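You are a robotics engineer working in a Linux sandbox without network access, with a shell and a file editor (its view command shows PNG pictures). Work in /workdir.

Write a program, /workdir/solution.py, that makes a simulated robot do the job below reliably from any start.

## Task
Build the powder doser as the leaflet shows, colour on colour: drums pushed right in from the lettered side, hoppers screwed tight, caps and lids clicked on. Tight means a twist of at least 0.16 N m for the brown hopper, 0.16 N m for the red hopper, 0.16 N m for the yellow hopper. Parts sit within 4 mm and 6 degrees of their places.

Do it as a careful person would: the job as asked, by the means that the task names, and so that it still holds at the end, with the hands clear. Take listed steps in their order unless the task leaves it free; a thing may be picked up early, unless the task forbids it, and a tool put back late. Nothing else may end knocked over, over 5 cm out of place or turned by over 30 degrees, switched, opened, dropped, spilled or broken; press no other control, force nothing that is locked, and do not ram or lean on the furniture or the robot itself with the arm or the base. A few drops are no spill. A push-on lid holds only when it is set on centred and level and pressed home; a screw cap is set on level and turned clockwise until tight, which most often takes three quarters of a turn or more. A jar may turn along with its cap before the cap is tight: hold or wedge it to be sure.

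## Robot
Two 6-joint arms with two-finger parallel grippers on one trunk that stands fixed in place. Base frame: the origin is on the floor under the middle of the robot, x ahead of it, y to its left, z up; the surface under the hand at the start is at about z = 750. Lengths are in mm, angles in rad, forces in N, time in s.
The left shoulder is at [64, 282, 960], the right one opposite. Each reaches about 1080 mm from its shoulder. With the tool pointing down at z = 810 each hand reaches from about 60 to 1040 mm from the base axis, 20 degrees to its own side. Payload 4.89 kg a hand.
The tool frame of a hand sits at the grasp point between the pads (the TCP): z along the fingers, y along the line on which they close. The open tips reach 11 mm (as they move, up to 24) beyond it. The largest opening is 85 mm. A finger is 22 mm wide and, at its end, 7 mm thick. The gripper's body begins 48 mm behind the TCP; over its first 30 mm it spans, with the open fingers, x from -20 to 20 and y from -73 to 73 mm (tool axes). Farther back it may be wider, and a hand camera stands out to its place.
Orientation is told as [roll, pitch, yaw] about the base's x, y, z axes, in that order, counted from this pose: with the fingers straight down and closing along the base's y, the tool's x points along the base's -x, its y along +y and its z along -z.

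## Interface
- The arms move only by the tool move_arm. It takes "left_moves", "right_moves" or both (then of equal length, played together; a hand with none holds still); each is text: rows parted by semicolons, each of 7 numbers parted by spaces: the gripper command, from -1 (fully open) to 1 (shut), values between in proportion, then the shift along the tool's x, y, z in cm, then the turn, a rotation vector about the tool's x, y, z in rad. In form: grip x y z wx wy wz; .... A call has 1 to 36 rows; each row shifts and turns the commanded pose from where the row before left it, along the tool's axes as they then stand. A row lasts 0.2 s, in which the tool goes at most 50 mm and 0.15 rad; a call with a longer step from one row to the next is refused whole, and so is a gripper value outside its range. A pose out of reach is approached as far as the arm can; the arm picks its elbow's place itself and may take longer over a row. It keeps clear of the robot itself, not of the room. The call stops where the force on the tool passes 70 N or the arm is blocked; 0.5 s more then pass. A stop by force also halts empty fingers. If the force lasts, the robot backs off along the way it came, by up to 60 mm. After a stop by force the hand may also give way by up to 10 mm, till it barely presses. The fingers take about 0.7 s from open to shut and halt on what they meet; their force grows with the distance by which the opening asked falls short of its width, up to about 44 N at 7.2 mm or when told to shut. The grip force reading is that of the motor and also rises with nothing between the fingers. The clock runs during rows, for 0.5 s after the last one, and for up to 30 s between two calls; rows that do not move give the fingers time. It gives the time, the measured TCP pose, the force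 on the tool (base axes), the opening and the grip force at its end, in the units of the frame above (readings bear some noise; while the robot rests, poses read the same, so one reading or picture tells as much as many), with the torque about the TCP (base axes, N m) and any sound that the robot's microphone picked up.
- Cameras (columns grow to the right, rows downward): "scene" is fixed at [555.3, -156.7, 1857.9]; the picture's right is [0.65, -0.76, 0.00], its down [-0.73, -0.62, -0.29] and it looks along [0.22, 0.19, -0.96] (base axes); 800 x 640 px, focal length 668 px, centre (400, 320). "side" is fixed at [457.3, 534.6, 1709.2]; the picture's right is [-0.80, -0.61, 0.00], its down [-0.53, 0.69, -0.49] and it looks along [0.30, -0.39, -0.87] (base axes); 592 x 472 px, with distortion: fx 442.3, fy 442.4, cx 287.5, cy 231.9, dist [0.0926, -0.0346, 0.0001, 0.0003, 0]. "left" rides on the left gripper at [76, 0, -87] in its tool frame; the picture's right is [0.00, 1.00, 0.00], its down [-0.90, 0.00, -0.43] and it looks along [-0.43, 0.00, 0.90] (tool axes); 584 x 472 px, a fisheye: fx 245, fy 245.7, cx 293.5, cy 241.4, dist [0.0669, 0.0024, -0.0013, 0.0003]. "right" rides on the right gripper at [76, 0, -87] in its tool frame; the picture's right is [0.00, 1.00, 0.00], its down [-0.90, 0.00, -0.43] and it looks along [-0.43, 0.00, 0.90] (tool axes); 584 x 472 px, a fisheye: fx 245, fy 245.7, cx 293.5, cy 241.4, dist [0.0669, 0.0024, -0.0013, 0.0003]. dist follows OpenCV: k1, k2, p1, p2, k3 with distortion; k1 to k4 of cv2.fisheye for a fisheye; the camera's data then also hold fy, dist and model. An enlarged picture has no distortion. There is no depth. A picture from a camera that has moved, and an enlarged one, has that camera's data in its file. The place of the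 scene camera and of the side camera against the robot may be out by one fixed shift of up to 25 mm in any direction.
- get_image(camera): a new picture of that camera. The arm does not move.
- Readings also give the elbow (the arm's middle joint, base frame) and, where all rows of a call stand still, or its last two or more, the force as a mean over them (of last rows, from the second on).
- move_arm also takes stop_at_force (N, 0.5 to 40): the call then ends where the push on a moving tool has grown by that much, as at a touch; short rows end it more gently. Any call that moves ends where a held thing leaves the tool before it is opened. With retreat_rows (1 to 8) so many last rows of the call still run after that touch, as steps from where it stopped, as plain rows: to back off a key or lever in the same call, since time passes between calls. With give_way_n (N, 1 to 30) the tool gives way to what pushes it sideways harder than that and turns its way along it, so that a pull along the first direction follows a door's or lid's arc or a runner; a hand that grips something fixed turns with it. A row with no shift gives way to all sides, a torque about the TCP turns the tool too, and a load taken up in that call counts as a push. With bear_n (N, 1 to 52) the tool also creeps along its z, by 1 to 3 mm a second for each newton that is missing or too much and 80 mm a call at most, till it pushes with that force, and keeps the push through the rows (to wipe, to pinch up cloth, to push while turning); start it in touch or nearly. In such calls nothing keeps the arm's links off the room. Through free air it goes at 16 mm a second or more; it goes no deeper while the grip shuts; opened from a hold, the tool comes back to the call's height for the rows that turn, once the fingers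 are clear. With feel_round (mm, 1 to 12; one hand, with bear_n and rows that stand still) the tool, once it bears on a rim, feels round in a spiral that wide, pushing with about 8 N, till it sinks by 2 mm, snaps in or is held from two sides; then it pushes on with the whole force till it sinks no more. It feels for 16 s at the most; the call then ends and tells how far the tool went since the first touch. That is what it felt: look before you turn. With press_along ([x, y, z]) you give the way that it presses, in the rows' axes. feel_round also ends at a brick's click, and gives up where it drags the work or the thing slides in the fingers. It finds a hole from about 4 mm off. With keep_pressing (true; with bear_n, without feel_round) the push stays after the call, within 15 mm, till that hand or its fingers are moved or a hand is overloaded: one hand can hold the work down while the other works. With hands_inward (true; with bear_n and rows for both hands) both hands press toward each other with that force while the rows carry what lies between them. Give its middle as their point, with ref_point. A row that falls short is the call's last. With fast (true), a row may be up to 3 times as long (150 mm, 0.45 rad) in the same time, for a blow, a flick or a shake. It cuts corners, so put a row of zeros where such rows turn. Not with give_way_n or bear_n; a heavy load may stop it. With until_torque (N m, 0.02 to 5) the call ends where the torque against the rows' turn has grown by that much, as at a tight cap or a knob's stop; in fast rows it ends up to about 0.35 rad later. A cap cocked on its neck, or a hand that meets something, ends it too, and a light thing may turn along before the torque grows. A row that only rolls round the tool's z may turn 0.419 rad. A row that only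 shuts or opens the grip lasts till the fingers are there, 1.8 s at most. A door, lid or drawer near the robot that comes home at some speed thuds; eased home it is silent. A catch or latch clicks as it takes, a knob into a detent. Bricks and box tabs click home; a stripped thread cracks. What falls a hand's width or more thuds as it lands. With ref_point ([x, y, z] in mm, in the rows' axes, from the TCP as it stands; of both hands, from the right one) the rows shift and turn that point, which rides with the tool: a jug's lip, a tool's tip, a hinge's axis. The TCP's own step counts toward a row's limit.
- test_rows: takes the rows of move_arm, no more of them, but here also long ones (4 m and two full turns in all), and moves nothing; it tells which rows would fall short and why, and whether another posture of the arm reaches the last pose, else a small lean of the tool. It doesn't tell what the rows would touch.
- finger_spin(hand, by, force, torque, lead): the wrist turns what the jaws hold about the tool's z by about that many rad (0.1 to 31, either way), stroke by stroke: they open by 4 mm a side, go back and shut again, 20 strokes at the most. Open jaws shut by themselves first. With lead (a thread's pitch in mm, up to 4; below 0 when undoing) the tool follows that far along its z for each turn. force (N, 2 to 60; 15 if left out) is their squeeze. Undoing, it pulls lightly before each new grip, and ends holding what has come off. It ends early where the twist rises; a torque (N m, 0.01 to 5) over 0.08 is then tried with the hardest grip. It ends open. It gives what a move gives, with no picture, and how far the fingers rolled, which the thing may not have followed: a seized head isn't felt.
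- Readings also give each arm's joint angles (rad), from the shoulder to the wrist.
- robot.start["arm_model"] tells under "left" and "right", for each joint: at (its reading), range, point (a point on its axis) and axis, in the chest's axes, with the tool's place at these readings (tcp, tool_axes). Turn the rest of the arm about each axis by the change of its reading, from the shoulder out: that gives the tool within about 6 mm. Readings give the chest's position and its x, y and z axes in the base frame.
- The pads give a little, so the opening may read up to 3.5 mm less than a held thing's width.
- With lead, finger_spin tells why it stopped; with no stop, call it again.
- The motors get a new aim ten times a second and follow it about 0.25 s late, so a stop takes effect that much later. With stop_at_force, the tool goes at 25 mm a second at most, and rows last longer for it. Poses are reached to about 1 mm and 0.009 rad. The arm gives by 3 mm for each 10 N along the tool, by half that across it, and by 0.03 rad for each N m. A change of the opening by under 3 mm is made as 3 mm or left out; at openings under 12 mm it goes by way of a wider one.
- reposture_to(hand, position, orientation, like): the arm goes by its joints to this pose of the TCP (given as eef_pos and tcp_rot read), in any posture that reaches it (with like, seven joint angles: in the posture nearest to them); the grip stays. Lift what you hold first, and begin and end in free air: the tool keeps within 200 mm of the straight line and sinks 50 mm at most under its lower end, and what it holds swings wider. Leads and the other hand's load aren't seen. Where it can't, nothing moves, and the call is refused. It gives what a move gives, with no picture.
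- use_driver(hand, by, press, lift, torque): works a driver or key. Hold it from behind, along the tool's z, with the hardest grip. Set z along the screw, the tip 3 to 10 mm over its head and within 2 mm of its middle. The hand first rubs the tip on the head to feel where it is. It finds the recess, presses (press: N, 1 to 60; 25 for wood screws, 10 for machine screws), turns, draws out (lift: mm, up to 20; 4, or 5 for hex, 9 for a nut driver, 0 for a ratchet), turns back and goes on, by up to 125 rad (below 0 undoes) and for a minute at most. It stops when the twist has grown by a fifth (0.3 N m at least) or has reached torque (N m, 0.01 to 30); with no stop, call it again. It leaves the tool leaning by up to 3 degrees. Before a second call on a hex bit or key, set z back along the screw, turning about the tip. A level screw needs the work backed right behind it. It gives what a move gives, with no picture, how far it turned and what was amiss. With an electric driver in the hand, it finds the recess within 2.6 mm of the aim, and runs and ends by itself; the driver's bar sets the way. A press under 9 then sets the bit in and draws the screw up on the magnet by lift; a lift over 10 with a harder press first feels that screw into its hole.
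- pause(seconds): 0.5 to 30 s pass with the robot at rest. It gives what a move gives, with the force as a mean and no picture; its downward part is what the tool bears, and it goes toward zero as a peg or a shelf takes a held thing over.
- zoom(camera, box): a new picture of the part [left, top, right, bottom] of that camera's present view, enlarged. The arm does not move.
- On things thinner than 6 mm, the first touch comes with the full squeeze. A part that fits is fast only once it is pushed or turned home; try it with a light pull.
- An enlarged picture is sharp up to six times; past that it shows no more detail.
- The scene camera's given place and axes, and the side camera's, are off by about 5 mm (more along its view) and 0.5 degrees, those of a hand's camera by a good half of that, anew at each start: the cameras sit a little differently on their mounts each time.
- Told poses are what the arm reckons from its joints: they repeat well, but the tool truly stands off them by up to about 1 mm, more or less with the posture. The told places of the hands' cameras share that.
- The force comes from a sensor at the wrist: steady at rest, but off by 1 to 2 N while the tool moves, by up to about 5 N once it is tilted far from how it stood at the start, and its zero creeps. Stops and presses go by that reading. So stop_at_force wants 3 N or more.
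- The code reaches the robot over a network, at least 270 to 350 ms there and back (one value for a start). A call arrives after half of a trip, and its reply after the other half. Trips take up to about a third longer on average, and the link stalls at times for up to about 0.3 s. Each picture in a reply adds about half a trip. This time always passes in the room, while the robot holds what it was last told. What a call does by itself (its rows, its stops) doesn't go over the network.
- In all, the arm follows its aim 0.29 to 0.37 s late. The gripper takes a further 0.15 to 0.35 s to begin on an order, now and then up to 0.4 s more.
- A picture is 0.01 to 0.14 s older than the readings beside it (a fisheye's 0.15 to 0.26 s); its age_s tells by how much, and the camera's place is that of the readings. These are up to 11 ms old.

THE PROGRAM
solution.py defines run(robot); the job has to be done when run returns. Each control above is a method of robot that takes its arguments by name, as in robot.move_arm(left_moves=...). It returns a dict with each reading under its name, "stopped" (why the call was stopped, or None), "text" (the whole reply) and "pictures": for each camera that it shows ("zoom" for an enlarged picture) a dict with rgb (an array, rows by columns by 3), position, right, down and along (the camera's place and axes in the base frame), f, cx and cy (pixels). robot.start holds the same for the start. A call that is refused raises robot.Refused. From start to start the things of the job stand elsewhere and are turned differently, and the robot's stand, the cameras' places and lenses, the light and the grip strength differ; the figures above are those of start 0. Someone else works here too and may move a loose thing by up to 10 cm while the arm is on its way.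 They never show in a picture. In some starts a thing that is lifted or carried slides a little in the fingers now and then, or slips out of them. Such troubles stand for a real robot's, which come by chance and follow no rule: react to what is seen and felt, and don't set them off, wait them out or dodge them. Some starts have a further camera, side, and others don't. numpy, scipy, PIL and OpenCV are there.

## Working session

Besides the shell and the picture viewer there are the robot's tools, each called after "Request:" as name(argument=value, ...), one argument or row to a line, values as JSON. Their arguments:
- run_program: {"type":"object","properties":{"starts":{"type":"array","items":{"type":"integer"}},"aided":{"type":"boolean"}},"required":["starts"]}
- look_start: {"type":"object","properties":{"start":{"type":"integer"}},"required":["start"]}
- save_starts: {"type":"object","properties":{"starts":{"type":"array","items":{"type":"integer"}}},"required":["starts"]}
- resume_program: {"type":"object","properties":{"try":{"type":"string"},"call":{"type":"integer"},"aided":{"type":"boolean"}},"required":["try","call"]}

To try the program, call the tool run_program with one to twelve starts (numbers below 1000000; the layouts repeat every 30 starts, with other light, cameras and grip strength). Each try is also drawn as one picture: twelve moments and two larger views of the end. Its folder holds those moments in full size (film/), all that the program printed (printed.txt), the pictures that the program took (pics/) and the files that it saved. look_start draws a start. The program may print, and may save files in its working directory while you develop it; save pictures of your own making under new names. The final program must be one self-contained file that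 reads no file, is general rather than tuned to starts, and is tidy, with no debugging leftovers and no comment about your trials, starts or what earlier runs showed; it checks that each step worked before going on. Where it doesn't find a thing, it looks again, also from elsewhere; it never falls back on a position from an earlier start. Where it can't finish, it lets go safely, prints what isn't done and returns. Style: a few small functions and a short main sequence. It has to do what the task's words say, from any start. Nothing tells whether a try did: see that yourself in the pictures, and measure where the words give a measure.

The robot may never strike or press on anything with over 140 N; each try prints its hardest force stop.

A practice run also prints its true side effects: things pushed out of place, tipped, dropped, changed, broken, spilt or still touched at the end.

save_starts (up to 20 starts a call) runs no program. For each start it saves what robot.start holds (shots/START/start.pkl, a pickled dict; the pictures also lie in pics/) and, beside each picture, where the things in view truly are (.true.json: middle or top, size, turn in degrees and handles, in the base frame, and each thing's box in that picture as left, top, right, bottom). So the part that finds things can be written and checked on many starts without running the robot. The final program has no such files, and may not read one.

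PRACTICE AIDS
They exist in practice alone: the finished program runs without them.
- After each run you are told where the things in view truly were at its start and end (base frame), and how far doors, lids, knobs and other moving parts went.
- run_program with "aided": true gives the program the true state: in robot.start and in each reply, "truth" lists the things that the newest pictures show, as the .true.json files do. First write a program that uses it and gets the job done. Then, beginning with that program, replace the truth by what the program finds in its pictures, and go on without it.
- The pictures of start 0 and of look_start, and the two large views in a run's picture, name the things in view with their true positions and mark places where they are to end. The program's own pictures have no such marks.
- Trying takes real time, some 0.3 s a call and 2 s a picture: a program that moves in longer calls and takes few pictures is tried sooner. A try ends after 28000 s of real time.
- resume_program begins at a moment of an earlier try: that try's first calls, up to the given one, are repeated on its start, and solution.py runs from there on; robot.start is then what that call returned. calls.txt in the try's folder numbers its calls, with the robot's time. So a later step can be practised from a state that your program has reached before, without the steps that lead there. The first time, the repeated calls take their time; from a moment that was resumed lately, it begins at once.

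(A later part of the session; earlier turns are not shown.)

```bash
cd /workdir; cat dev/src/65_finish.py dev/src/90_dev.py; cat dev/sub.py
```

```text
# ---------------------------------------------------------------- driving parts home

UPRIGHT_AIMS = np.array([aimed(yaw) for yaw in around(12)])


def press(bench, arm, part):
    """Clicks a cap or a lid on with the shut fingertips."""
    tools = fingertip(UPRIGHT_AIMS, part.middle + (part.solid.high - part.solid.middle + 6) * Z, -Z)
    tool, snaps = tools[bench.easiest(effort(bench, arm, tools, 0, bench.relief(), 18))], arm.snaps
    reach_for(bench, arm, part, inv(part.pose) @ tool, 0, 18)
    start = arm.pose
    if arm.feel(shift(z=-14) @ start, 4):
        for force in (28, 50):
            if arm.snaps == snaps:
                arm.play([np.eye(4)] * 8, bear_n=force)
    arm.move(shift(z=30) @ arm.pose, step=10)
    part.fast = part.fast or arm.snaps > snaps


def screw(bench, arm, part):
    """Screws a hopper tight while the other hand holds the bridge."""
    tools = pose(apply(part.pose, 58 * Z)) @ UPRIGHT_AIMS @ shift(z=-tip(56))
    tool = tools[bench.easiest(effort(bench, arm, tools, 56, bench.relief(part)))]
    steady(bench, arm, tool)
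    reach_for(bench, arm, part, inv(part.pose) @ tool, 67)
    for _ in range(4):
        arm.read(arm.robot.finger_spin(hand=arm.name, by=7, force=30, torque=0.3, lead=3))
        if arm.stopped:
            break
    part.fast, arm.opening = "torque asked" in arm.stopped, arm.gap
    part.sink()
    let_go(arm)


def pinch(bench, arm, part):
    """Slides a drum home by closing the fingers across its knob and the back of its housing."""
    housing, span = part.host, 60.2
    grip = part.seat @ shift(span / 2 - 16, 0, -6) @ aimed(-arm.side * QUARTER) @ shift(z=-tip(span))
    steady(bench, arm, housing.pose @ grip)
    reach_for(bench, arm, housing, shift(x=-max(part.errors()[0] / 2 - 1, 0)) @ grip, WIDEST)
    arm.go(housing.pose @ grip, step=2)
    for opening in (76, 68, 0):
        arm.jaws(opening)
    part.fast = abs(arm.gap - span) < 2
    part.sink(arm.gap - span)
    let_go(arm)


def poke(bench, arm, part):
    """Pushes a drum home with a fingertip, where its hopper is in the way of a pinch."""
    housing, before = part.host, shift(x=-part.errors()[0] - 8)
    aims = np.array([aimed(yaw, 0.8) for yaw in (0, np.pi)])
    grips = part.seat @ fingertip(aims, -16 * X, X)
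    grip = grips[bench.easiest(effort(bench, arm, housing.pose @ before @ grips, 0, bench.relief(part)))]
    steady(bench, arm, housing.pose @ before @ grip)
    reach_for(bench, arm, housing, before @ grip, 0)
    arm.feel(housing.pose @ shift(x=4) @ grip, 4, step=1)
    part.fast = True
    part.sink()
    let_go(arm)


def drive_home(bench, part):
    """Finishes a joint that needs more than setting in."""
    arm = bench.arms[int(part.station < 0)] if part.station else bench.arm_near(part.middle)
    covered = len(bench.guests(part.host)) > 1
    {CAP: press, LID: press, HOPPER: screw, DRUM: poke if covered else pinch}[part.kind](bench, arm, part)


# ---------------------------------------------------------------- making room to work

FARTHEST_PULL = 46


def drag(bench, part, distance):
    """Pulls the plinth or the bridge toward the robot by a fingertip in its middle hole."""
    tilts, play = ([0], 8) if part.kind is PLINTH else ([0.5, 0.65, 0.8], 3)  # leaning, it would ride up a heavy part
    aims = np.array([aimed(yaw, tilt) for yaw in (0, np.pi) for tilt in tilts])
    grips = fingertip(aims, np.array([-4.5, 0, 9]), -Z)
    above = shift(z=14) @ grips
    side, index = bench.easiest([effort(bench, arm, part.pose @ above, 0, bench.relief()) for arm in bench.arms])
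    arm = bench.arms[side]
    reach_for(bench, arm, part, above[index], 0)
    if not arm.feel(part.pose @ grips[index], 5):
        start = arm.pose
        arm.move(shift(x=-distance - play) @ start, step=3, stop_at_force=25)
        bench.put(part, shift(x=min(arm.pose[0, 3] - start[0, 3] + play - 2, 0)) @ part.pose)
        arm.move(shift(x=play) @ arm.pose, step=3)
    arm.go(shift(z=20) @ arm.pose, shift(z=20) @ arm.pose @ shift(z=-CLEAR), step=15)


def clear_way(bench, part, distance):
    """Sets aside the loose parts that lie where the plinth or the bridge is to be pulled."""
    path = Relief.of(np.vstack([part.hull, part.hull - (distance + 4) * X])).grown(4)
    for other in bench.others(bench.plinth, bench.bridge):
        if other.kind is not POST and path[Relief.cells(other.hull)].any():
            locate(bench, other)
            choice = bench.easiest([pick_efforts(bench, arm, other) for arm in bench.arms])
            set_down(bench, pick(bench, other, *choice))


def strain_at(bench, part, pull):
    """How hard it would be, after such a pull, to take up the bridge or to work on top of the doser."""
    pulled = shift(x=-pull) @ part.pose
    if part.kind is BRIDGE:
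        grips, widths, drawbacks = part.kind.grips
        relief = bench.relief(part)
        return min((effort(bench, arm, pulled @ grips, widths, relief) + drawbacks).min() for arm in bench.arms) / 4
    tools = np.array([pulled @ pose((0, y, 285), DOWN) for y in STATIONS.values()])
    left, right = (arm.posture(tools).strain for arm in bench.arms)
    return max(left[0], min(left[1], right[1]), right[2])


def draw_near(bench, part):
    """Pulls the plinth or the bridge within reach; true once no pull is needed or allowed."""
    locate(bench, part)
    nearest = bench.plinth.pose[0, 3] + 110 if part.host else bench.origin[0] - FARTHEST_PULL
    pulls = np.arange(max(part.pose[0, 3] - nearest, 0), -4, -4).clip(0)
    strains = np.array([strain_at(bench, part, pull) for pull in pulls]).clip(0.5, 9)
    distance = pulls[np.flatnonzero(strains == strains.min())[-1 if strains.min() < 9 else 0]]
    if distance < 5 or strains[-1] < 0.8:
        return True
    clear_way(bench, part, distance)
    drag(bench, part, distance)
    return False


import sys, time, pickle, traceback
np.set_printoptions(suppress=True, linewidth=200, precision=2)
cv2.setNumThreads(1)
_F = open("log.txt", "w", buffering=1); _P = open("fits.pkl", "wb"); _S = dict(t=0, pic=0, calls=0, truth=[], t0=time.time())
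def LOG(*a): _F.write("%6.0f c%d p%d " % (_S["t"], _S["calls"], _S["pic"]) + " ".join(map(str, a)) + "\n")
def _show(T): return "%s %s" % (T[:3, 3].round(1), np.degrees(Rotation.from_matrix(T[:3, :3]).as_euler("xyz")).round(1))
def _err(part, T=None):
    m = apply(part.pose if T is None else T, part.solid.middle)
    c = [m - t["centre"] for t in _S["truth"] if part.kind.name in t["name"] and (part.paint not in STATIONS or part.paint in t["name"])]
    return "true-err %s" % min(c, key=norm).round(1) if c else ""
def _dump(tag, part, T, views):
    pickle.dump((tag, part.kind.name, part.paint, T, [(v.index, v.camera.fix, v.camera.cast, v.camera.told, v.gap, [([k.name for k in (PLINTH, BRIDGE, POST, CUP, CAP, HOUSING, DRUM, HOPPER, LID) if k.solid is s][0], U) for s, U in v.screens]) for v in views]), _P); _P.flush()
class _Spy:
    def __init__(s, robot): s.r, s.start, s.Refused = robot, robot.start, robot.Refused
    def __getattr__(s, name):
        def call(**k):
            rep = getattr(s.r, name)(**k); _S["calls"] += 1; _S["t"] = rep.get("time_s", _S["t"])
            if name == "zoom": _S["pic"] += 1; _S["truth"] = rep.get("truth", [])
            else:
                odd = [l for l in rep["text"].split("\n") if not l.startswith(("left_", "right_", "time_s", "chest", "stopped", "truth")) and l.strip() and "joints allow" not in l and "stops so far" not in l and "commanded pose now lies" not in l]
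                if (rep["stopped"] and "as was asked" not in rep["stopped"]) or odd: LOG("    ", name, {a: b for a, b in k.items() if "moves" not in a}, rep["stopped"], " | ".join(odd)[:330])
            return rep
        return call
def _wrap(name, after=None, before=None, owner=None):
    f = getattr(owner, name) if owner else globals()[name]
    def g(*a, **k):
        if before: before(*a, **k)
        r = f(*a, **k)
        if after: after(r, *a, **k)
        return r
    g.__name__ = name
    setattr(owner, name, g) if owner else globals().__setitem__(name, g)
def _tag(v, arm, *a): v.index, v.gap = _S["pic"] - 1, arm.gap
_wrap("picture", _tag, owner=Arm)
_wrap("trust", lambda r, p, T, v: _S.update(rate=r, views=v, T=T))
_wrap("best_fit", lambda r, *a, **k: _S.update(best=r))
_wrap("lift", lambda r, b, a: LOG("  lifted", (a.pose - _S["from"])[:3, 3].round(0)), lambda b, a: _S.update({"from": a.pose}))
_wrap("easiest", None, lambda b, c: (sys._getframe(2).f_code.co_name != "look" or np.min(c) > 4) and LOG("  cost", sys._getframe(2).f_code.co_name, "%.1f" % np.min(c)), owner=Bench)
_wrap("examine", lambda r, b, p: (LOG("  examine", p, "r%.2f" % r[0], "n%d" % len(_S["views"]), _show(r[1]), "moved %.1f" % stride(r[1], p.pose), _err(p, r[1])), _dump("examine", p, r[1], _S["views"])))
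_wrap("locate", lambda r, b, p: p.built and p.host and LOG("  seat", p, "out/aside/angle", np.array(p.errors()) * [1, 1, 57.3], "fast", p.fast))
_wrap("refit", lambda r, b, p, v: (LOG("  refit", p, r, "r%.2f n%d" % (_S["rate"], len(support(p.solid, p.pose, v))), "moved", (_S["T"] - _S["old"])[:3, 3].round(1), "%.1f" % np.degrees(norm(rotvec(inv(_S["old"]) @ _S["T"]))), _err(p, _S["T"])), _dump("refit", p, _S["T"], v)), lambda b, p, v: _S.update(old=p.pose, T=p.pose, rate=-1))
_wrap("weigh_up", lambda r, a, v: (LOG("  in hand", a.load, "r%.2f" % _S["best"][1], "DOUBT" * a.load.doubted, "slid", (apply(inv(a.grip), a.load.solid.middle) - apply(inv(_S["old"]), a.load.solid.middle)).round(1), np.degrees(rotvec(inv(a.grip) @ _S["old"])).round(1), _err(a.load)), _dump("hand", a.load, _S["best"][0], [v])), lambda a, v: _S.update(old=a.grip))
_wrap("clasp", lambda r, a, p, w: LOG("  clasp", a.name, p, "gap %.1f/%.1f" % (a.gap, w), "lean %.2f" % lean(a.pose), a.pose[:3, 3].round(1), "F", a.force))
_wrap("feel", lambda r, a, goal, *x, **k: (r or sys._getframe(2).f_code.co_name != "reach_for") and LOG("  feel", sys._getframe(2).f_code.co_name, r, "short", (a.pose - goal)[:3, 3].round(1), "F", a.force, "lean %.2f" % lean(a.pose), np.array(a.load.errors()) * [1, 1, 57.3] if a.load and sys._getframe(2).f_code.co_name == "join" else ""), owner=Arm)
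_wrap("settle", lambda r, a, goal: stride(a.pose, goal) > 1.5 and LOG("  unsettled", sys._getframe(2).f_code.co_name, _show(inv(goal) @ a.pose)), owner=Arm)
_wrap("wriggle", lambda r, a, w: LOG("  wriggle", np.array(a.load.errors()) * [1, 1, 57.3]), owner=Arm)
for _n in ("press", "screw", "pinch", "poke"):
    _wrap(_n, lambda r, b, a, p, n=_n: LOG("  did", n, a.name, p, p.fast, np.array(p.errors()).round(2)))
_wrap("outlook", lambda r, b, a, T: LOG("  outlook", (r - T)[:3, 3], "lean %.2f" % lean(T)))
_wrap("drag", None, lambda b, p, d: LOG("DRAG", p, d))
_wrap("set_down", None, lambda b, a, s=None, q=None: LOG("  set down", a.load, s))
_wrap("sightings", lambda r, k, p, *a, **o: LOG("  sight", k.name, p, " ".join("%.2f@%s" % (x, apply(T, k.solid.middle).round().astype(int)) for x, T in r)))
def _surveyed(r, b):
    LOG("fix", *[_show(a.camera.fix) for a in b.arms]); np.savez_compressed("chart.npz", ground=b.ground, bare=b.bare)
    pickle.dump([(p.kind.name, p.paint, p.pose) for p in b.parts], open("parts.pkl", "wb"))
_wrap("survey", _surveyed)
_attempt = attempt
class _TimeUp(Exception): pass
def attempt(bench, step, *a):
    LOG("STEP", step.__name__, *a[:1], getattr(a[0], "station", "") if a else "", "wall %.0f cpu %.0f" % (time.time() - _S["t0"], time.process_time()))
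    if _S["t"] > 3700 and step is not withdraw: LOG("TIME UP"); return False
    def guarded(*x):
        try: return step(*x)
        except (Mishap, bench.refusal) as e: LOG("MISHAP", e); raise
        except Exception: LOG("BUG", traceback.format_exc()); raise Mishap("bug")
    return _attempt(bench, guarded, *a)
_free_hands = free_hands
def free_hands(bench):
    try: return _free_hands(bench)
    except (Mishap, bench.refusal) as e: LOG("MISHAP freeing", e); raise
    except Exception: LOG("BUG", traceback.format_exc()); raise Mishap("bug")
_run = run
def run(robot):
    _run(_Spy(robot)); import resource; LOG("END wall %.0f cpu %.0f mem %d" % (time.time() - _S["t0"], time.process_time(), resource.getrusage(0).ru_maxrss / 1000))
D='/workdir/dev/src/'
def sub(p,*pairs):
    p=p if p.startswith('/') else D+p
    s=open(p).read()
    for a,b in zip(pairs[::2],pairs[1::2]):
        assert a in s,(p,a)
        s=s.replace(a,b)
    open(p,'w').write(s)
```

```bash
cd /workdir; cat dev/src/25_parts.py; cat dev/mock.py
```

```text
# ---------------------------------------------------------------- the parts

QUARTER = np.pi / 2
STATIONS = {"brown": 85.0, "red": 0.0, "yellow": -85.0}
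POSTS = (145.0, -145.0)
TRIES = 8
AXLE = turn(Y, QUARTER)
UPRIGHT, UPSIDE_DOWN, LYING = np.eye(4), turn(X, np.pi), turn(X, QUARTER)
ROUND = [turn(Z, a) for a in around(24)]


@dataclass(eq=False)
class Kind:
    """A sort of part."""

    name: str
    solid: Solid
    rests: list  # the ways it can lie
    sector: float  # how far it can turn about its own z before it looks alike; 0 for a round part
    pinches: list  # closing axis, width, point gripped, depths of the tips past it (best first), drawback
    spins: list  # turns that leave it the same
    twins: list  # motions that hardly change its looks
    lead: float = 0.0  # how far from its seat it first meets its host
    proud: float = 0.0  # how far from its seat it is let go, to be driven home
    brinks: tuple = ()  # ways to stand it on edge so that it settles upright when let go

    @property
    def seatings(self):
        """The turns in which it can take its seat.  A drum is free to turn there; its pocket is best up."""
        return np.array(self.twins if self is DRUM else self.spins)

    def grounded(self, T):
        """The pose turned like T, with its middle over the origin and its lowest point at height 0."""
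        R = pose(R=T[:3, :3])
        x, y, _ = apply(R, self.solid.middle)
        return shift(-x, -y, -apply(R, self.solid.hull)[:, 2].min()) @ R

    @cached_property
    def turns(self):
        """Its rests, at headings that lie some 7 mm apart at its rim."""
        found = []
        for rest in self.rests:
            sector = self.sector if abs(rest[2, 2]) > 0.999 else 2 * np.pi
            found += [turn(Z, a) @ self.grounded(rest) for a in spaced(-sector / 2, sector / 2, 7 / self.solid.radius)]
        return np.array(found)

    @cached_property
    def stances(self):
        """All the ways it can be set down, apart from its heading; the brinks come last."""
        poses = np.array([self.grounded(rest @ twin) for rest in self.rests for twin in self.twins])
        distinct = np.unique(np.rint(poses[:, 2, :3] * 50).astype(int), axis=0, return_index=True)[1]
        return np.array([*poses[np.sort(distinct)], *map(self.grounded, self.brinks)])

    @property
    def landings(self):
        """For each stance, the one in which it comes to rest."""
        return np.r_[np.arange(len(self.stances) - len(self.brinks)), np.zeros(len(self.brinks), int)]

    def obscurity(self, grip):
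        """Seen through its mouth, a glass part is hard to measure."""
        return float(bool(self.solid.glass) and angle_between(apply(grip, EYE) - self.solid.middle, Z) < 0.7)

    @cached_property
    def grips(self):
        """Tool poses in the part's frame that can hold it, with their widths and drawbacks."""
        found = []
        for axis, width, point, depths, drawback in self.pinches:
            for pitch, (rank, depth), aside in product(around(24), enumerate(depths), (0, -6, 6)):
                grip = pose(point) @ swing(Y, axis) @ turn(Y, pitch) @ shift(aside, 0, depth - tip(width))
                hull = apply(inv(grip), self.solid.hull)
                if grasps(hull, width) and not fouls(hull[::2], width):
                    found += [(G, width, drawback + 0.3 * rank + abs(aside) / 2 + self.obscurity(G))
                              for G in (grip, grip @ turn(Z, np.pi))]
        return [np.array(column) for column in zip(*found)]


PLINTH = Kind(
    "plinth",
    Solid([Box((110, 330), (0, 16), rounded=10)],
          [*(rod(23.4, (6, 16), (0, y)) for y in STATIONS.values()),
           *(Box((36.8, 16.8), (6, 16), (0, y)) for y in POSTS)]),
    rests=[UPRIGHT], sector=QUARTER, pinches=[], spins=[UPRIGHT], twins=[UPRIGHT])
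BRIDGE = Kind(
    "bridge",
    Solid([Box((56, 324), (0, 16), rounded=5)],
          [Box((22.8, 22.8), (0, 16), (0, y)) for y in STATIONS.values()] + [rod(6.5, (0, 16), (0, y)) for y in POSTS],
          [side for y in STATIONS.values()
           for side in loop((-25.8, y - 18, 16), (-15.8, y - 18, 16), (-15.8, y + 18, 16), (-25.8, y + 18, 16))]),
    rests=[UPRIGHT], sector=QUARTER, pinches=[(X, 56, (0, y, 8), (5, 2), abs(y) / 30) for y in (-30, 0, 30)],
    spins=[UPRIGHT], twins=[UPRIGHT], lead=26)
POST = Kind(
    "upright",
    Solid([Box((54, 16), (0, 68.5)), Box((36, 16), (-10, 0)), Lathe([(0, 68), (6, 68), (6, 94), (4.2, 96), (0, 96)])]),
    rests=[UPRIGHT, LYING, AXLE], sector=np.pi,
    pinches=[(Y, 16, (0, 0, 52), (14, 6), 0), (X, 54, (0, 0, 48), (10, 4, 1), 0.5), (X, 54, (0, 0, 22), (4, -2), 3),
             (X, 54, (0, 0, 60), (-3,), 4), (X, 12, (0, 0, 86), (4, 2), 5), (X, 36, (0, 0, -13), (4, 0), 5),
             *((Y, 16, (x, 0, z), (6, 0), 4) for x in (-18, 18) for z in (8, 58))],
    spins=ROUND[::12], twins=[UPRIGHT], lead=10)
CUP = Kind(
    "cup",
    Solid([Lathe([(0, 0), (20.5, 0), (22.3, 1.5), (22.3, 12), (26.7, 35.8), (24.4, 35.8), (20, 12), (18.3, 3), (0, 3)],
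                 smooth=(3, 6))]),
    rests=[UPRIGHT, turn(X, 1.44), UPSIDE_DOWN], sector=0,
    pinches=[(Y, 53.4, (0, 0, 34), (14, 9), 0), (Y, 44.6, (0, 0, 7), (4, 1), 3)],
    spins=ROUND, twins=[UPRIGHT, shift(z=36) @ UPSIDE_DOWN], lead=10)
CAP = Kind(
    "cap",
    Solid([Lathe([(7.3, 0), (11.3, 0), (11.3, 14.2), (8.5, 17), (0, 17), (0, 13), (6.25, 13), (6.25, 1.3)])]),
    rests=[UPRIGHT, LYING, UPSIDE_DOWN], sector=0,
    pinches=[(Y, 22.6, (0, 0, 8.5), (5.5, 3, 1, -1.5), 0), (Z, 17, (0, 0, 8.5), (6, 0, -4), 3)],
    spins=ROUND, twins=[UPRIGHT, shift(z=17) @ UPSIDE_DOWN], lead=9, proud=1.5)
HOUSING = Kind(
    "housing",
    Solid([Box((43.6, 43.6), (0.2, 33.8), rounded=1), Box((22, 22), (-14, 1)),
           Lathe([(0, 33), (17, 33), (17, 34), (17, 42.5), (15.5, 44), (0, 44)], smooth=(4,))],
          [Lathe([(0, 44), (13.7, 44), (13.7, 36), (4, 27), (4, 20), (0, 20)]),
           Lathe([(0, -21.8), (11.9, -21.8), (10.4, -20.3), (10.4, 16), (0, 16)], shift(z=17) @ AXLE)]),
    rests=[UPRIGHT, LYING, UPSIDE_DOWN], sector=QUARTER,
    pinches=[(Y, 43.6, (0, 0, 17), (9, 3, -4), 0), (X, 43.6, (0, 0, 17), (9, 3, -4), 0.3),
             *((axis, width, (0, 0, z), (8, 4, 0), 5) for axis in (X, Y) for width, z in ((22, -12.5), (34, 46.5)))],
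    spins=[UPRIGHT], twins=ROUND[::6], lead=14)
DRUM = Kind(
    "drum",
    Solid([Lathe([(0, -16), (11.5, -16), (13.2, -14.2), (13.2, 0), (10, 0), (10, 35), (8.3, 36.7), (0, 36.7)], AXLE)],
          marks=loop(*[(x, side * y, np.sqrt(100 - y * y))
                       for x, side in ((15.7, 1), (27.7, -1)) for y in (-5, 0, 5)])),
    rests=[turn(Y, 0.09), inv(AXLE)], sector=2 * np.pi,
    pinches=[(turn(X, a)[:3, 1], *pinch) for a in around(24)[:12] for pinch in
             ((26.4, (-13, 0, 0), (8, 4), 0), (20, (16, 0, 0), (8, 4), 0.6), (20, (29, 0, 0), (4, 1), 3))]
    + [(X, 52.7, (10.35, 0, 0), (5, 0, -3), 3)],
    spins=[UPRIGHT], twins=[turn(X, a) for a in around(18)], lead=36.7, proud=11)
HOPPER = Kind(
    "hopper",
    Solid([Lathe([(17.5, 0.8), (21.4, 0.8), (21.4, 12.1), (17.8, 12.1)]),
           Lathe([(28.3, 41), (28.3, 77.3), (27.6, 77.3), (27, 72), (27, 55), (27.6, 41)], smooth=(2, 3, 4, 5))],
          glass=[Lathe([(20, 12), (28, 32), (28, 79.6), (26, 79.6), (26, 32), (18, 12)])]),
    rests=[UPRIGHT, LYING, UPSIDE_DOWN], sector=0,
    pinches=[(Y, 56.4, (0, 0, 62), (10, 5), 0), (Y, 56.4, (0, 0, 46), (10, 5), 0.1), (Z, 78.8, (0, 0, 40.2), (-8,), 2)],
    spins=ROUND, twins=[UPRIGHT, shift(z=118.3) @ UPSIDE_DOWN], lead=8.7, proud=4.3)
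LID = Kind(
    "lid",
    Solid([Lathe([(0, -6), (22, -6), (24, -4), (24, 0), (28.8, 0), (28.8, 3.5), (27.5, 4.8), (9, 4.8), (9, 18.5),
                  (7.2, 20.3), (0, 20.3)], smooth=(6,))]),
    rests=[UPRIGHT, turn(X, np.pi - 0.64), UPSIDE_DOWN], sector=0,
    pinches=[(Y, 18, (0, 0, 13), (5.5, 3, 0.5), 0), (Y, 57.6, (0, 0, 2), (6, 3), 1)],
    spins=ROUND, twins=[UPRIGHT], lead=6, proud=1.4, brinks=(turn(X, 1.25),))


class Part:
    """One thing of the kit, and the seat that it is to take in its host."""

    def __init__(self, kind, paint, host=None, seat=(0, 0, 0)):
        self.kind, self.solid, self.paint, self.host, self.seat = kind, kind.solid, paint, host, pose(seat)
        self.station = seat[1] + (host.station if host else 0)
        self.pose, self.doubted = None, False
        self.built, self.fast, self.done = not host, not kind.proud, not host  # set in; driven home; seen to be home
        self.tries, self.misgivings = TRIES, 0  # steps left to spend on it; pictures of it in hand that left doubt

    def __str__(self):
        return f"{self.paint} {self.kind.name}" if self.paint in STATIONS else self.kind.name

    def at(self, T):
        """The part as it would be at another pose."""
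        double = copy(self)
        double.pose = T
        return double

    @property
    def middle(self):
        return apply(self.pose, self.solid.middle)

    @property
    def hull(self):
        return apply(self.pose, self.solid.hull)

    @property
    def way_out(self):
        return self.host.pose[:3, :3] @ (-X if self.kind is DRUM else Z)

    def goal(self, out=0.0):
        """Its pose when it stands so far out of its seat."""
        return pose(out * self.way_out) @ self.host.pose @ self.seat

    @property
    def berths(self):
        """Poses that it may have in its seat or on the way in; a drum droops as it comes out."""
        if not self.built or not self.host:
            return []
        if self.kind is not DRUM:
            return [self.goal(out) for out in {0, self.kind.proud}]
        return [self.goal() @ turn(Y, -1.2 / (33.5 - out)) @ shift(x=-out) for out in range(0, 30, 4)]

    def errors(self):
        """How far it stands out of its seat, how far beside it, and by what angle it is turned from it."""
        goal = self.goal()
        offset = self.middle - apply(goal, self.solid.middle)
        axis = 0 if self.kind is DRUM else 2
        angle = angle_between(goal[:3, axis], self.pose[:3, axis])
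        if self.kind.sector and self.kind is not DRUM:
            angle = norm(rotvec(inv(goal) @ self.pose @ self.kind.spins), axis=1).min()
        return offset @ self.way_out, norm(np.cross(offset, self.way_out)), angle

    def sink(self, out=0.0):
        """Takes it to have been driven in till it stands so far out."""
        self.pose = pose((out - self.errors()[0]) * self.way_out) @ self.pose

    @property
    def engaged(self):
        """Whether it still sticks in its seat, however little."""
        out, aside, _ = self.errors() if self.host.built else (np.inf, 0, 0)
        return -5 < out < self.kind.lead and aside < 12

    @property
    def entered(self):
        out, aside, angle = self.errors()
        return out < self.kind.proud + max(3.5, self.kind.lead / 4) and aside < 5 and angle < 0.17

    @property
    def home(self):
        if not self.built or not self.host:
            return self.built
        out, aside, angle = self.errors()
        return self.fast and np.hypot(out, aside) < (2.3 if self.kind is DRUM else 3.0) and angle < 0.085

    @property
    def finished(self):
        return self.done and not self.doubted and (not self.host or self.host.finished)


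def kit():
    """All parts, in the order of the leaflet."""
    plinth = Part(PLINTH, "slate")
    bridge = Part(BRIDGE, "beech", plinth, (0, 0, 86))
    colours = sorted(STATIONS, key=lambda colour: abs(STATIONS[colour]))
    housings = [Part(HOUSING, colour, bridge, (0, STATIONS[colour], 16)) for colour in colours]
    hoppers = [Part(HOPPER, housing.paint, housing, (0, 0, 34.5)) for housing in housings]
    return [plinth, *(Part(CUP, "white", plinth, (0, STATIONS[colour], 6)) for colour in colours),
            *(Part(POST, "beech", plinth, (0, y, 16)) for y in POSTS), bridge,
            *(Part(CAP, "black", bridge, (0, y, 16.5)) for y in POSTS), *housings,
            *(Part(DRUM, "white", housing, (-22, 0, 17)) for housing in housings), *hoppers,
            *(Part(LID, hopper.paint, hopper, (0, 0, 77.7)) for hopper in hoppers)]


exec(open('/workdir/dev/off.py').read())
import traceback
class Refused(Exception): pass
class Mock:
    Refused=Refused
    def __init__(s,start):
        s.start=FakeRobot(start).start;s.state={k:v for k,v in s.start.items() if k!='pictures'};s.calls=s.rows=s.pics=0;s.stop={'left':0,'right':0}
    def reply(s,**k): s.calls+=1;return {**s.state,'stopped':None,'text':'',**k}
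    def move_arm(s,left_moves=None,right_moves=None,**o):
        n='left' if left_moves else 'right';T=pose(s.state[n+'_eef_pos'],Rotation.from_euler('xyz',s.state[n+'_tcp_rot']).as_matrix()@DOWN)
        for row in (left_moves or right_moves).split(';'):
            v=np.array(row.split(),float);assert norm(v[1:4])<=5 and norm(v[4:])<=.15,v;s.rows+=1
            T=T@pose(v[1:4]*10,Rotation.from_rotvec(v[4:]).as_matrix())
            if not np.isfinite(Posture(1 if n=='left' else -1,T).strain): print('   !unreachable row',n,show(T))
        s.state[n+'_eef_pos']=T[:3,3];s.state[n+'_tcp_rot']=Rotation.from_matrix(T[:3,:3]@DOWN.T).as_euler('xyz')
        g=(1-v[0])*42.5
        if g>1: s.stop[n]=0
        s.state[n+'_finger_gap']=max(g,s.stop[n])
        return s.reply(text="heard: snap" if 'bear_n' in o else '')
    def finger_spin(s,**k): return s.reply(stopped='torque asked')
class Dummy:
    def __init__(s,arm): s.eye=(arm.pose@arm.camera.mount)[:3,3]
    def behind(s,x): return s
def _pic(arm,points,margin=12): arm.robot.pics+=1;return Dummy(arm)
Arm.picture=_pic
def refit(*a): return True
def weigh_up(*a): pass
def examine(bench,part):
    arm,views=bench.arm_near(part.middle),[]
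    for _ in range(2): views.append(look(bench,arm,part.middle,part.solid.radius,views))
    if part.kind is LID and abs(part.pose[2,2]-np.cos(1.25))<.05: LOG.append('!tips');return .6,shift(*part.middle[:2],TABLE)@LID.stances[0]
    return .6,part.pose
_clasp=clasp
def clasp(arm,part,width): arm.robot.stop[arm.name]=width;_clasp(arm,part,width)
_pinch=pinch
def pinch(bench,arm,part): _pinch(bench,arm,part);part.fast=True;part.sink()
def _feel(arm,goal,force,step=1.5):
    f=sys._getframe(1).f_code.co_name
    if f=='set_down' and step==4: arm.move(goal,step=step);return False
    if f=='set_down': goal=shift(z=12)@goal
    if f=='poke': goal=shift(x=-4)@goal
    if f=='join' and arm.load.kind is not DRUM: goal=shift(z=3)@goal
    if f=='press': goal=shift(z=7)@goal
    arm.move(goal,step=step);return f in('set_down','press','join')
Arm.feel=_feel
_easiest=Bench.easiest
LOG=[]
def easiest(b,cost):
    f=sys._getframe(1).f_code.co_name
    if f!='look' or np.min(cost)>4.5: LOG.append('%s %.1f'%(f,np.min(cost)))
    return _easiest(b,cost)
Bench.easiest=easiest
_pick=pick
def pick(bench,part,*c):
    arm=_pick(bench,part,*c);LOG.append('[%s w%.0f l%.2f]'%(arm.name[0],arm.width,lean(arm.pose)));return arm
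_go=Arm.go
def go(arm,*goals,**o):
    if sys._getframe(1).f_code.co_name=='travel':
        l=sys._getframe(1).f_locals;r=[arm.pose,*goals];way=np.vstack([arm.between(a,b,np.linspace(0,1,30)) for a,b in zip(r,r[1:])])
        d=l['relief'].depth(apply(way,l['points']),4).max();k=links_depth(arm.posture(way),l['relief']).max()
        if d>-5 or k>0:
            P=apply(way,l['points']).reshape(-1,3);q=P[(l['relief'].grown(4)[Relief.cells(P)]-P[:,2]).argmax()]
            LOG.append('!route(%s %.0f %.0f at %s via %s)'%(sys._getframe(2).f_code.co_name,d,k,q.round(),[T[:3,3].round().tolist() for T in r]))
    _go(arm,*goals,**o)
Arm.go=go
_outlook=outlook
def outlook(b,a,T):
    r=_outlook(b,a,T);d=(r-T)[:3,3];OUT.setdefault(a.load.kind.name,[]).append('%d/%d'%(round(d[0]),round(d[2])));return r
OUT={}
_drag=drag
def drag(b,p,d): LOG.append('DRAG %s %.0f'%(p,d));_drag(b,p,d)
_attempt=attempt
def attempt(bench,step,*a):
    if a and a[0].pose is not None and not a[0].built: LOG.append('up=%s'%a[0].pose[2,:3].round(1))
    r=_attempt(bench,step,*a)
    if a and a[0].kind is DRUM and any('join' in x for x in LOG): LOG.append('roll=%.0f'%np.degrees(np.arctan2(a[0].pose[2,1],a[0].pose[2,2])))
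    t=' '.join(LOG)
    if t and (VERBOSE or '!' in t or 'DRAG' in t or 'look' in t or bench.troubles or max([0]+[float(x) for x in t.split() if x.replace('.','').isdigit()])>2.5): print('  ',a[0] if a else '',r,t)
    LOG.clear();return r
def survey(bench):
    found=found_parts(START);bench.ground,bench.bare=pickle.load(open(f'/workdir/dev/found/chart{START}.pkl','rb'))
    for key in {(p.kind,p.paint) for p in bench.parts}:
        A=sorted([p for p in bench.parts if (p.kind,p.paint)==key],key=lambda p:p.station);B=sorted([p for p in found if (p.kind,p.paint)==key],key=lambda p:p.pose[1,3])
        for a,b in zip(A,B): a.pose=b.pose;a.rating=.5
    if 'flip' in sys.argv:
        for p,k in zip(bench.parts[-3:],(1,2,2)): p.pose=shift(*p.middle[:2],p.hull[:,2].min())@LID.grounded(LID.rests[k])
    if 'rand' in sys.argv:
        rng=np.random.default_rng(START+int(os.environ.get('SEED',0)))
        for p in bench.parts:
            if p.kind in (HOUSING,DRUM,CAP,LID,HOPPER,CUP):
                k=p.kind;rest=k.rests[0] if k is DRUM else k.rests[rng.integers(len(k.rests))]
                p.pose=shift(*p.middle[:2],max(bench.ground[Relief.cells(p.middle)].clip(750,760),750))@turn(Z,rng.uniform(0,7))@k.grounded(rest@k.twins[rng.integers(len(k.twins))])
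    bench.origin=bench.plinth.middle
    for arm in bench.arms: arm.move(arm.rest)
    return True
VERBOSE='v' in sys.argv
for START in [int(a) for a in sys.argv[1:] if a.isdigit()]:
    r=Mock(START);t=time.time();print('START',START);run(r);print('  ',{k:' '.join(v) for k,v in OUT.items()});OUT.clear();print('  calls',r.calls,'rows',r.rows,'pics',r.pics,'cpu %.0f'%(time.time()-t))
```

```bash
cd /workdir; ls; ls runs 2>/dev/null | tail -30; grep -rn -B3 -A3 "something slipped" --include=log.txt . | cut -c1-330 | head -80
```

```text
dev
pics
runs
shots
solution.py
start0
042_start20
042_start21
042_start22
042_start23
042_start24
042_start25
042_start26
042_start27
042_start28
042_start29
043_start51
043_start53
043_start57
043_start58
043_start61
043_start62
043_start68
043_start69
043_start70
043_start73
044_start22
044_start26
044_start28
044_start53
044_start57
044_start58
044_start68
044_start69
044_start70
044_start73
./runs/043_start53/log.txt-134-   665 c330 p127 MISHAP the fingers missed the cap and shut to 0 mm
./runs/043_start53/log.txt-135-   665 c330 p127 STEP advance cap 145.0 wall 1186 cpu 150
./runs/043_start53/log.txt-136-   668 c332 p127      move_arm {} stopped in row 3 (left hand): the held thing left the tool; the commanded pose is now the measured one 
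./runs/043_start53/log.txt:137:   670 c333 p127 MISHAP freeing something slipped in the left hand
./runs/043_start53/log.txt-138-   670 c333 p127 STEP advance cap 145.0 wall 1191 cpu 150
./runs/043_start53/log.txt-139-   684 c339 p129   examine cap r0.74 n2 [930.3 247.2 753.7] [ 0.1 -0.3 -8.7] moved 15.3 
./runs/043_start53/log.txt-140-   684 c339 p129   cost plan 20.0
--
./runs/043_start53/log.txt-142-   698 c344 p130 MISHAP the fingers missed the cap and shut to 0 mm
./runs/043_start53/log.txt-143-   698 c344 p130 STEP advance cap 145.0 wall 1214 cpu 151
./runs/043_start53/log.txt-144-   700 c346 p130      move_arm {} stopped in row 3 (left hand): the held thing left the tool; the commanded pose is now the measured one 
./runs/043_start53/log.txt:145:   702 c347 p130 MISHAP freeing something slipped in the left hand
./runs/043_start53/log.txt-146-   702 c347 p130 STEP advance cap 145.0 wall 1219 cpu 151
./runs/043_start53/log.txt-147-   718 c353 p132   examine cap r0.79 n2 [932.5 246.2 753.3] [ 0.  -0.2 -0.1] moved 15.2 
./runs/043_start53/log.txt-148-   718 c353 p132   cost plan 21.2
--
./runs/043_start53/log.txt-150-   729 c358 p133 MISHAP the fingers missed the cap and shut to 0 mm
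./runs/043_start53/log.txt-151-   729 c358 p133 STEP advance cap 145.0 wall 1241 cpu 151
./runs/043_start53/log.txt-152-   732 c360 p133      move_arm {} stopped in row 3 (left hand): the held thing left the tool; the commanded pose is now the measured one 
./runs/043_start53/log.txt:153:   734 c361 p133 MISHAP freeing something slipped in the left hand
./runs/043_start53/log.txt-154-   734 c361 p133 STEP advance cap 145.0 wall 1245 cpu 151
./runs/043_start53/log.txt-155-   744 c367 p135   examine cap r0.68 n2 [934.1 244.5 751.7] [-0.1  0.2  8.6] moved 15.2 
./runs/043_start53/log.txt-156-   744 c367 p135   cost plan 25.6
--
./runs/043_start53/log.txt-162-   769 c378 p138 MISHAP the fingers missed the cap and shut to 0 mm
./runs/043_start53/log.txt-163-   769 c378 p138 STEP withdraw  wall 1277 cpu 152
./runs/043_start53/log.txt-164-   772 c380 p138      move_arm {} stopped in row 3 (left hand): the held thing left the tool; the commanded pose is now the measured one 
./runs/043_start53/log.txt:165:   774 c381 p138 MISHAP freeing something slipped in the left hand
./runs/043_start53/log.txt-166-   774 c381 p138 STEP withdraw  wall 1282 cpu 152
./runs/043_start53/log.txt-167-   783 c385 p138 END wall 1290 cpu 152 mem 358
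--
./runs/042_start28/log.txt-315-  1316 c601 p207   cost join 0.8
./runs/042_start28/log.txt-316-  1316 c601 p207   outlook [150.   0.  70.] lean 0.17
./runs/042_start28/log.txt-317-  1319 c602 p207      move_arm {} stopped in row 5 (left hand): the held thing left the tool; the commanded pose is now the measured one heard: pop, pop, thud, thud
./runs/042_start28/log.txt:318:  1321 c603 p207 MISHAP something slipped in the left hand
./runs/042_start28/log.txt-319-  1321 c603 p207 STEP advance drum 85.0 wall 1925 cpu 186
./runs/042_start28/log.txt-320-  1321 c604 p208   in hand drum r0.59  slid [-1.1 -0.1  6.7] [ 0.1 16.8  0.1] 
./runs/042_start28/log.txt-321-  1321 c604 p208   set down drum None
--
./runs/042_start24/log.txt-327-  1427 c647 p209 MISHAP the drum slipped out of the fingers
./runs/042_start24/log.txt-328-  1427 c647 p209 STEP advance drum -85.0 wall 2169 cpu 200
./runs/042_start24/log.txt-329-  1430 c649 p209      move_arm {} stopped in row 3 (right hand): the held thing left the tool; the commanded pose is now the measured one 
./runs/042_start24/log.txt:330:  1432 c650 p209 MISHAP freeing something slipped in the right hand
./runs/042_start24/log.txt-331-  1432 c650 p209 STEP advance drum -85.0 wall 2175 cpu 200
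./runs/042_start24/log.txt-332-  1447 c658 p212   examine drum r0.74 n3 [ 628.  -338.9  774.8] [-0.2 -0.3 -0.2] moved 19.8 
./runs/042_start24/log.txt-333-  1447 c658 p212   cost plan 0.8
```

```bash
cd /workdir; df -h /workdir | tail -1; free -m
```

```text
run 042 = UNAIDED dev build 20-29 launched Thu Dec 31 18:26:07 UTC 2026
run 042 (unaided 20-29): built 20,22,24,25,26,29; fail 21 (cup), 23 (red hopper), 27 (yellow housing regrasp loop), 28 (frame toppled)
042_28: fingers pinched drum's cradle (gap 28.7) -> board lifted -> frame toppled; 042_23 probably same (gap 26.5). cradle starts 1 mm behind knob
edits: drum grip -13, clasp excess<1.5, sightings plausible+askew, regrip lookahead, pocket-up penalty. run 043 = unaided dev 51,53,57,58,62,68,69,70,73,65 launched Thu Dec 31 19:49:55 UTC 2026
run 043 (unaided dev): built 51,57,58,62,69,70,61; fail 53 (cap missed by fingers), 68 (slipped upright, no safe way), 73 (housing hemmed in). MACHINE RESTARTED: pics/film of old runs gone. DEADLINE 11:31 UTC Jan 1
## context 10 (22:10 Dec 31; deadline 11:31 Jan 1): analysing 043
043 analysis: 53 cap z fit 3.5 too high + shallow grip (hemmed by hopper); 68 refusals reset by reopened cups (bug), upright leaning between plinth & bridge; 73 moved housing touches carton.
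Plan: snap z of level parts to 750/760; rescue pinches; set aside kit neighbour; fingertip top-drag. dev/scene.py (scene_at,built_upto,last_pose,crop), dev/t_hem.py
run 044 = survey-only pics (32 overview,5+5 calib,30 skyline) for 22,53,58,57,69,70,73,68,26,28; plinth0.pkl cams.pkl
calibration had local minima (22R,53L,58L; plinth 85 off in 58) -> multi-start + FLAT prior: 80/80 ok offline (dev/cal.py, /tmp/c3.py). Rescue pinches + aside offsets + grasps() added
/dev/vda        252G  2.3G   79G   3% /
               total        used        free      shared  buff/cache   available
Mem:            3984         266        3810          13          62        3718
Swap:              0           0           0
```

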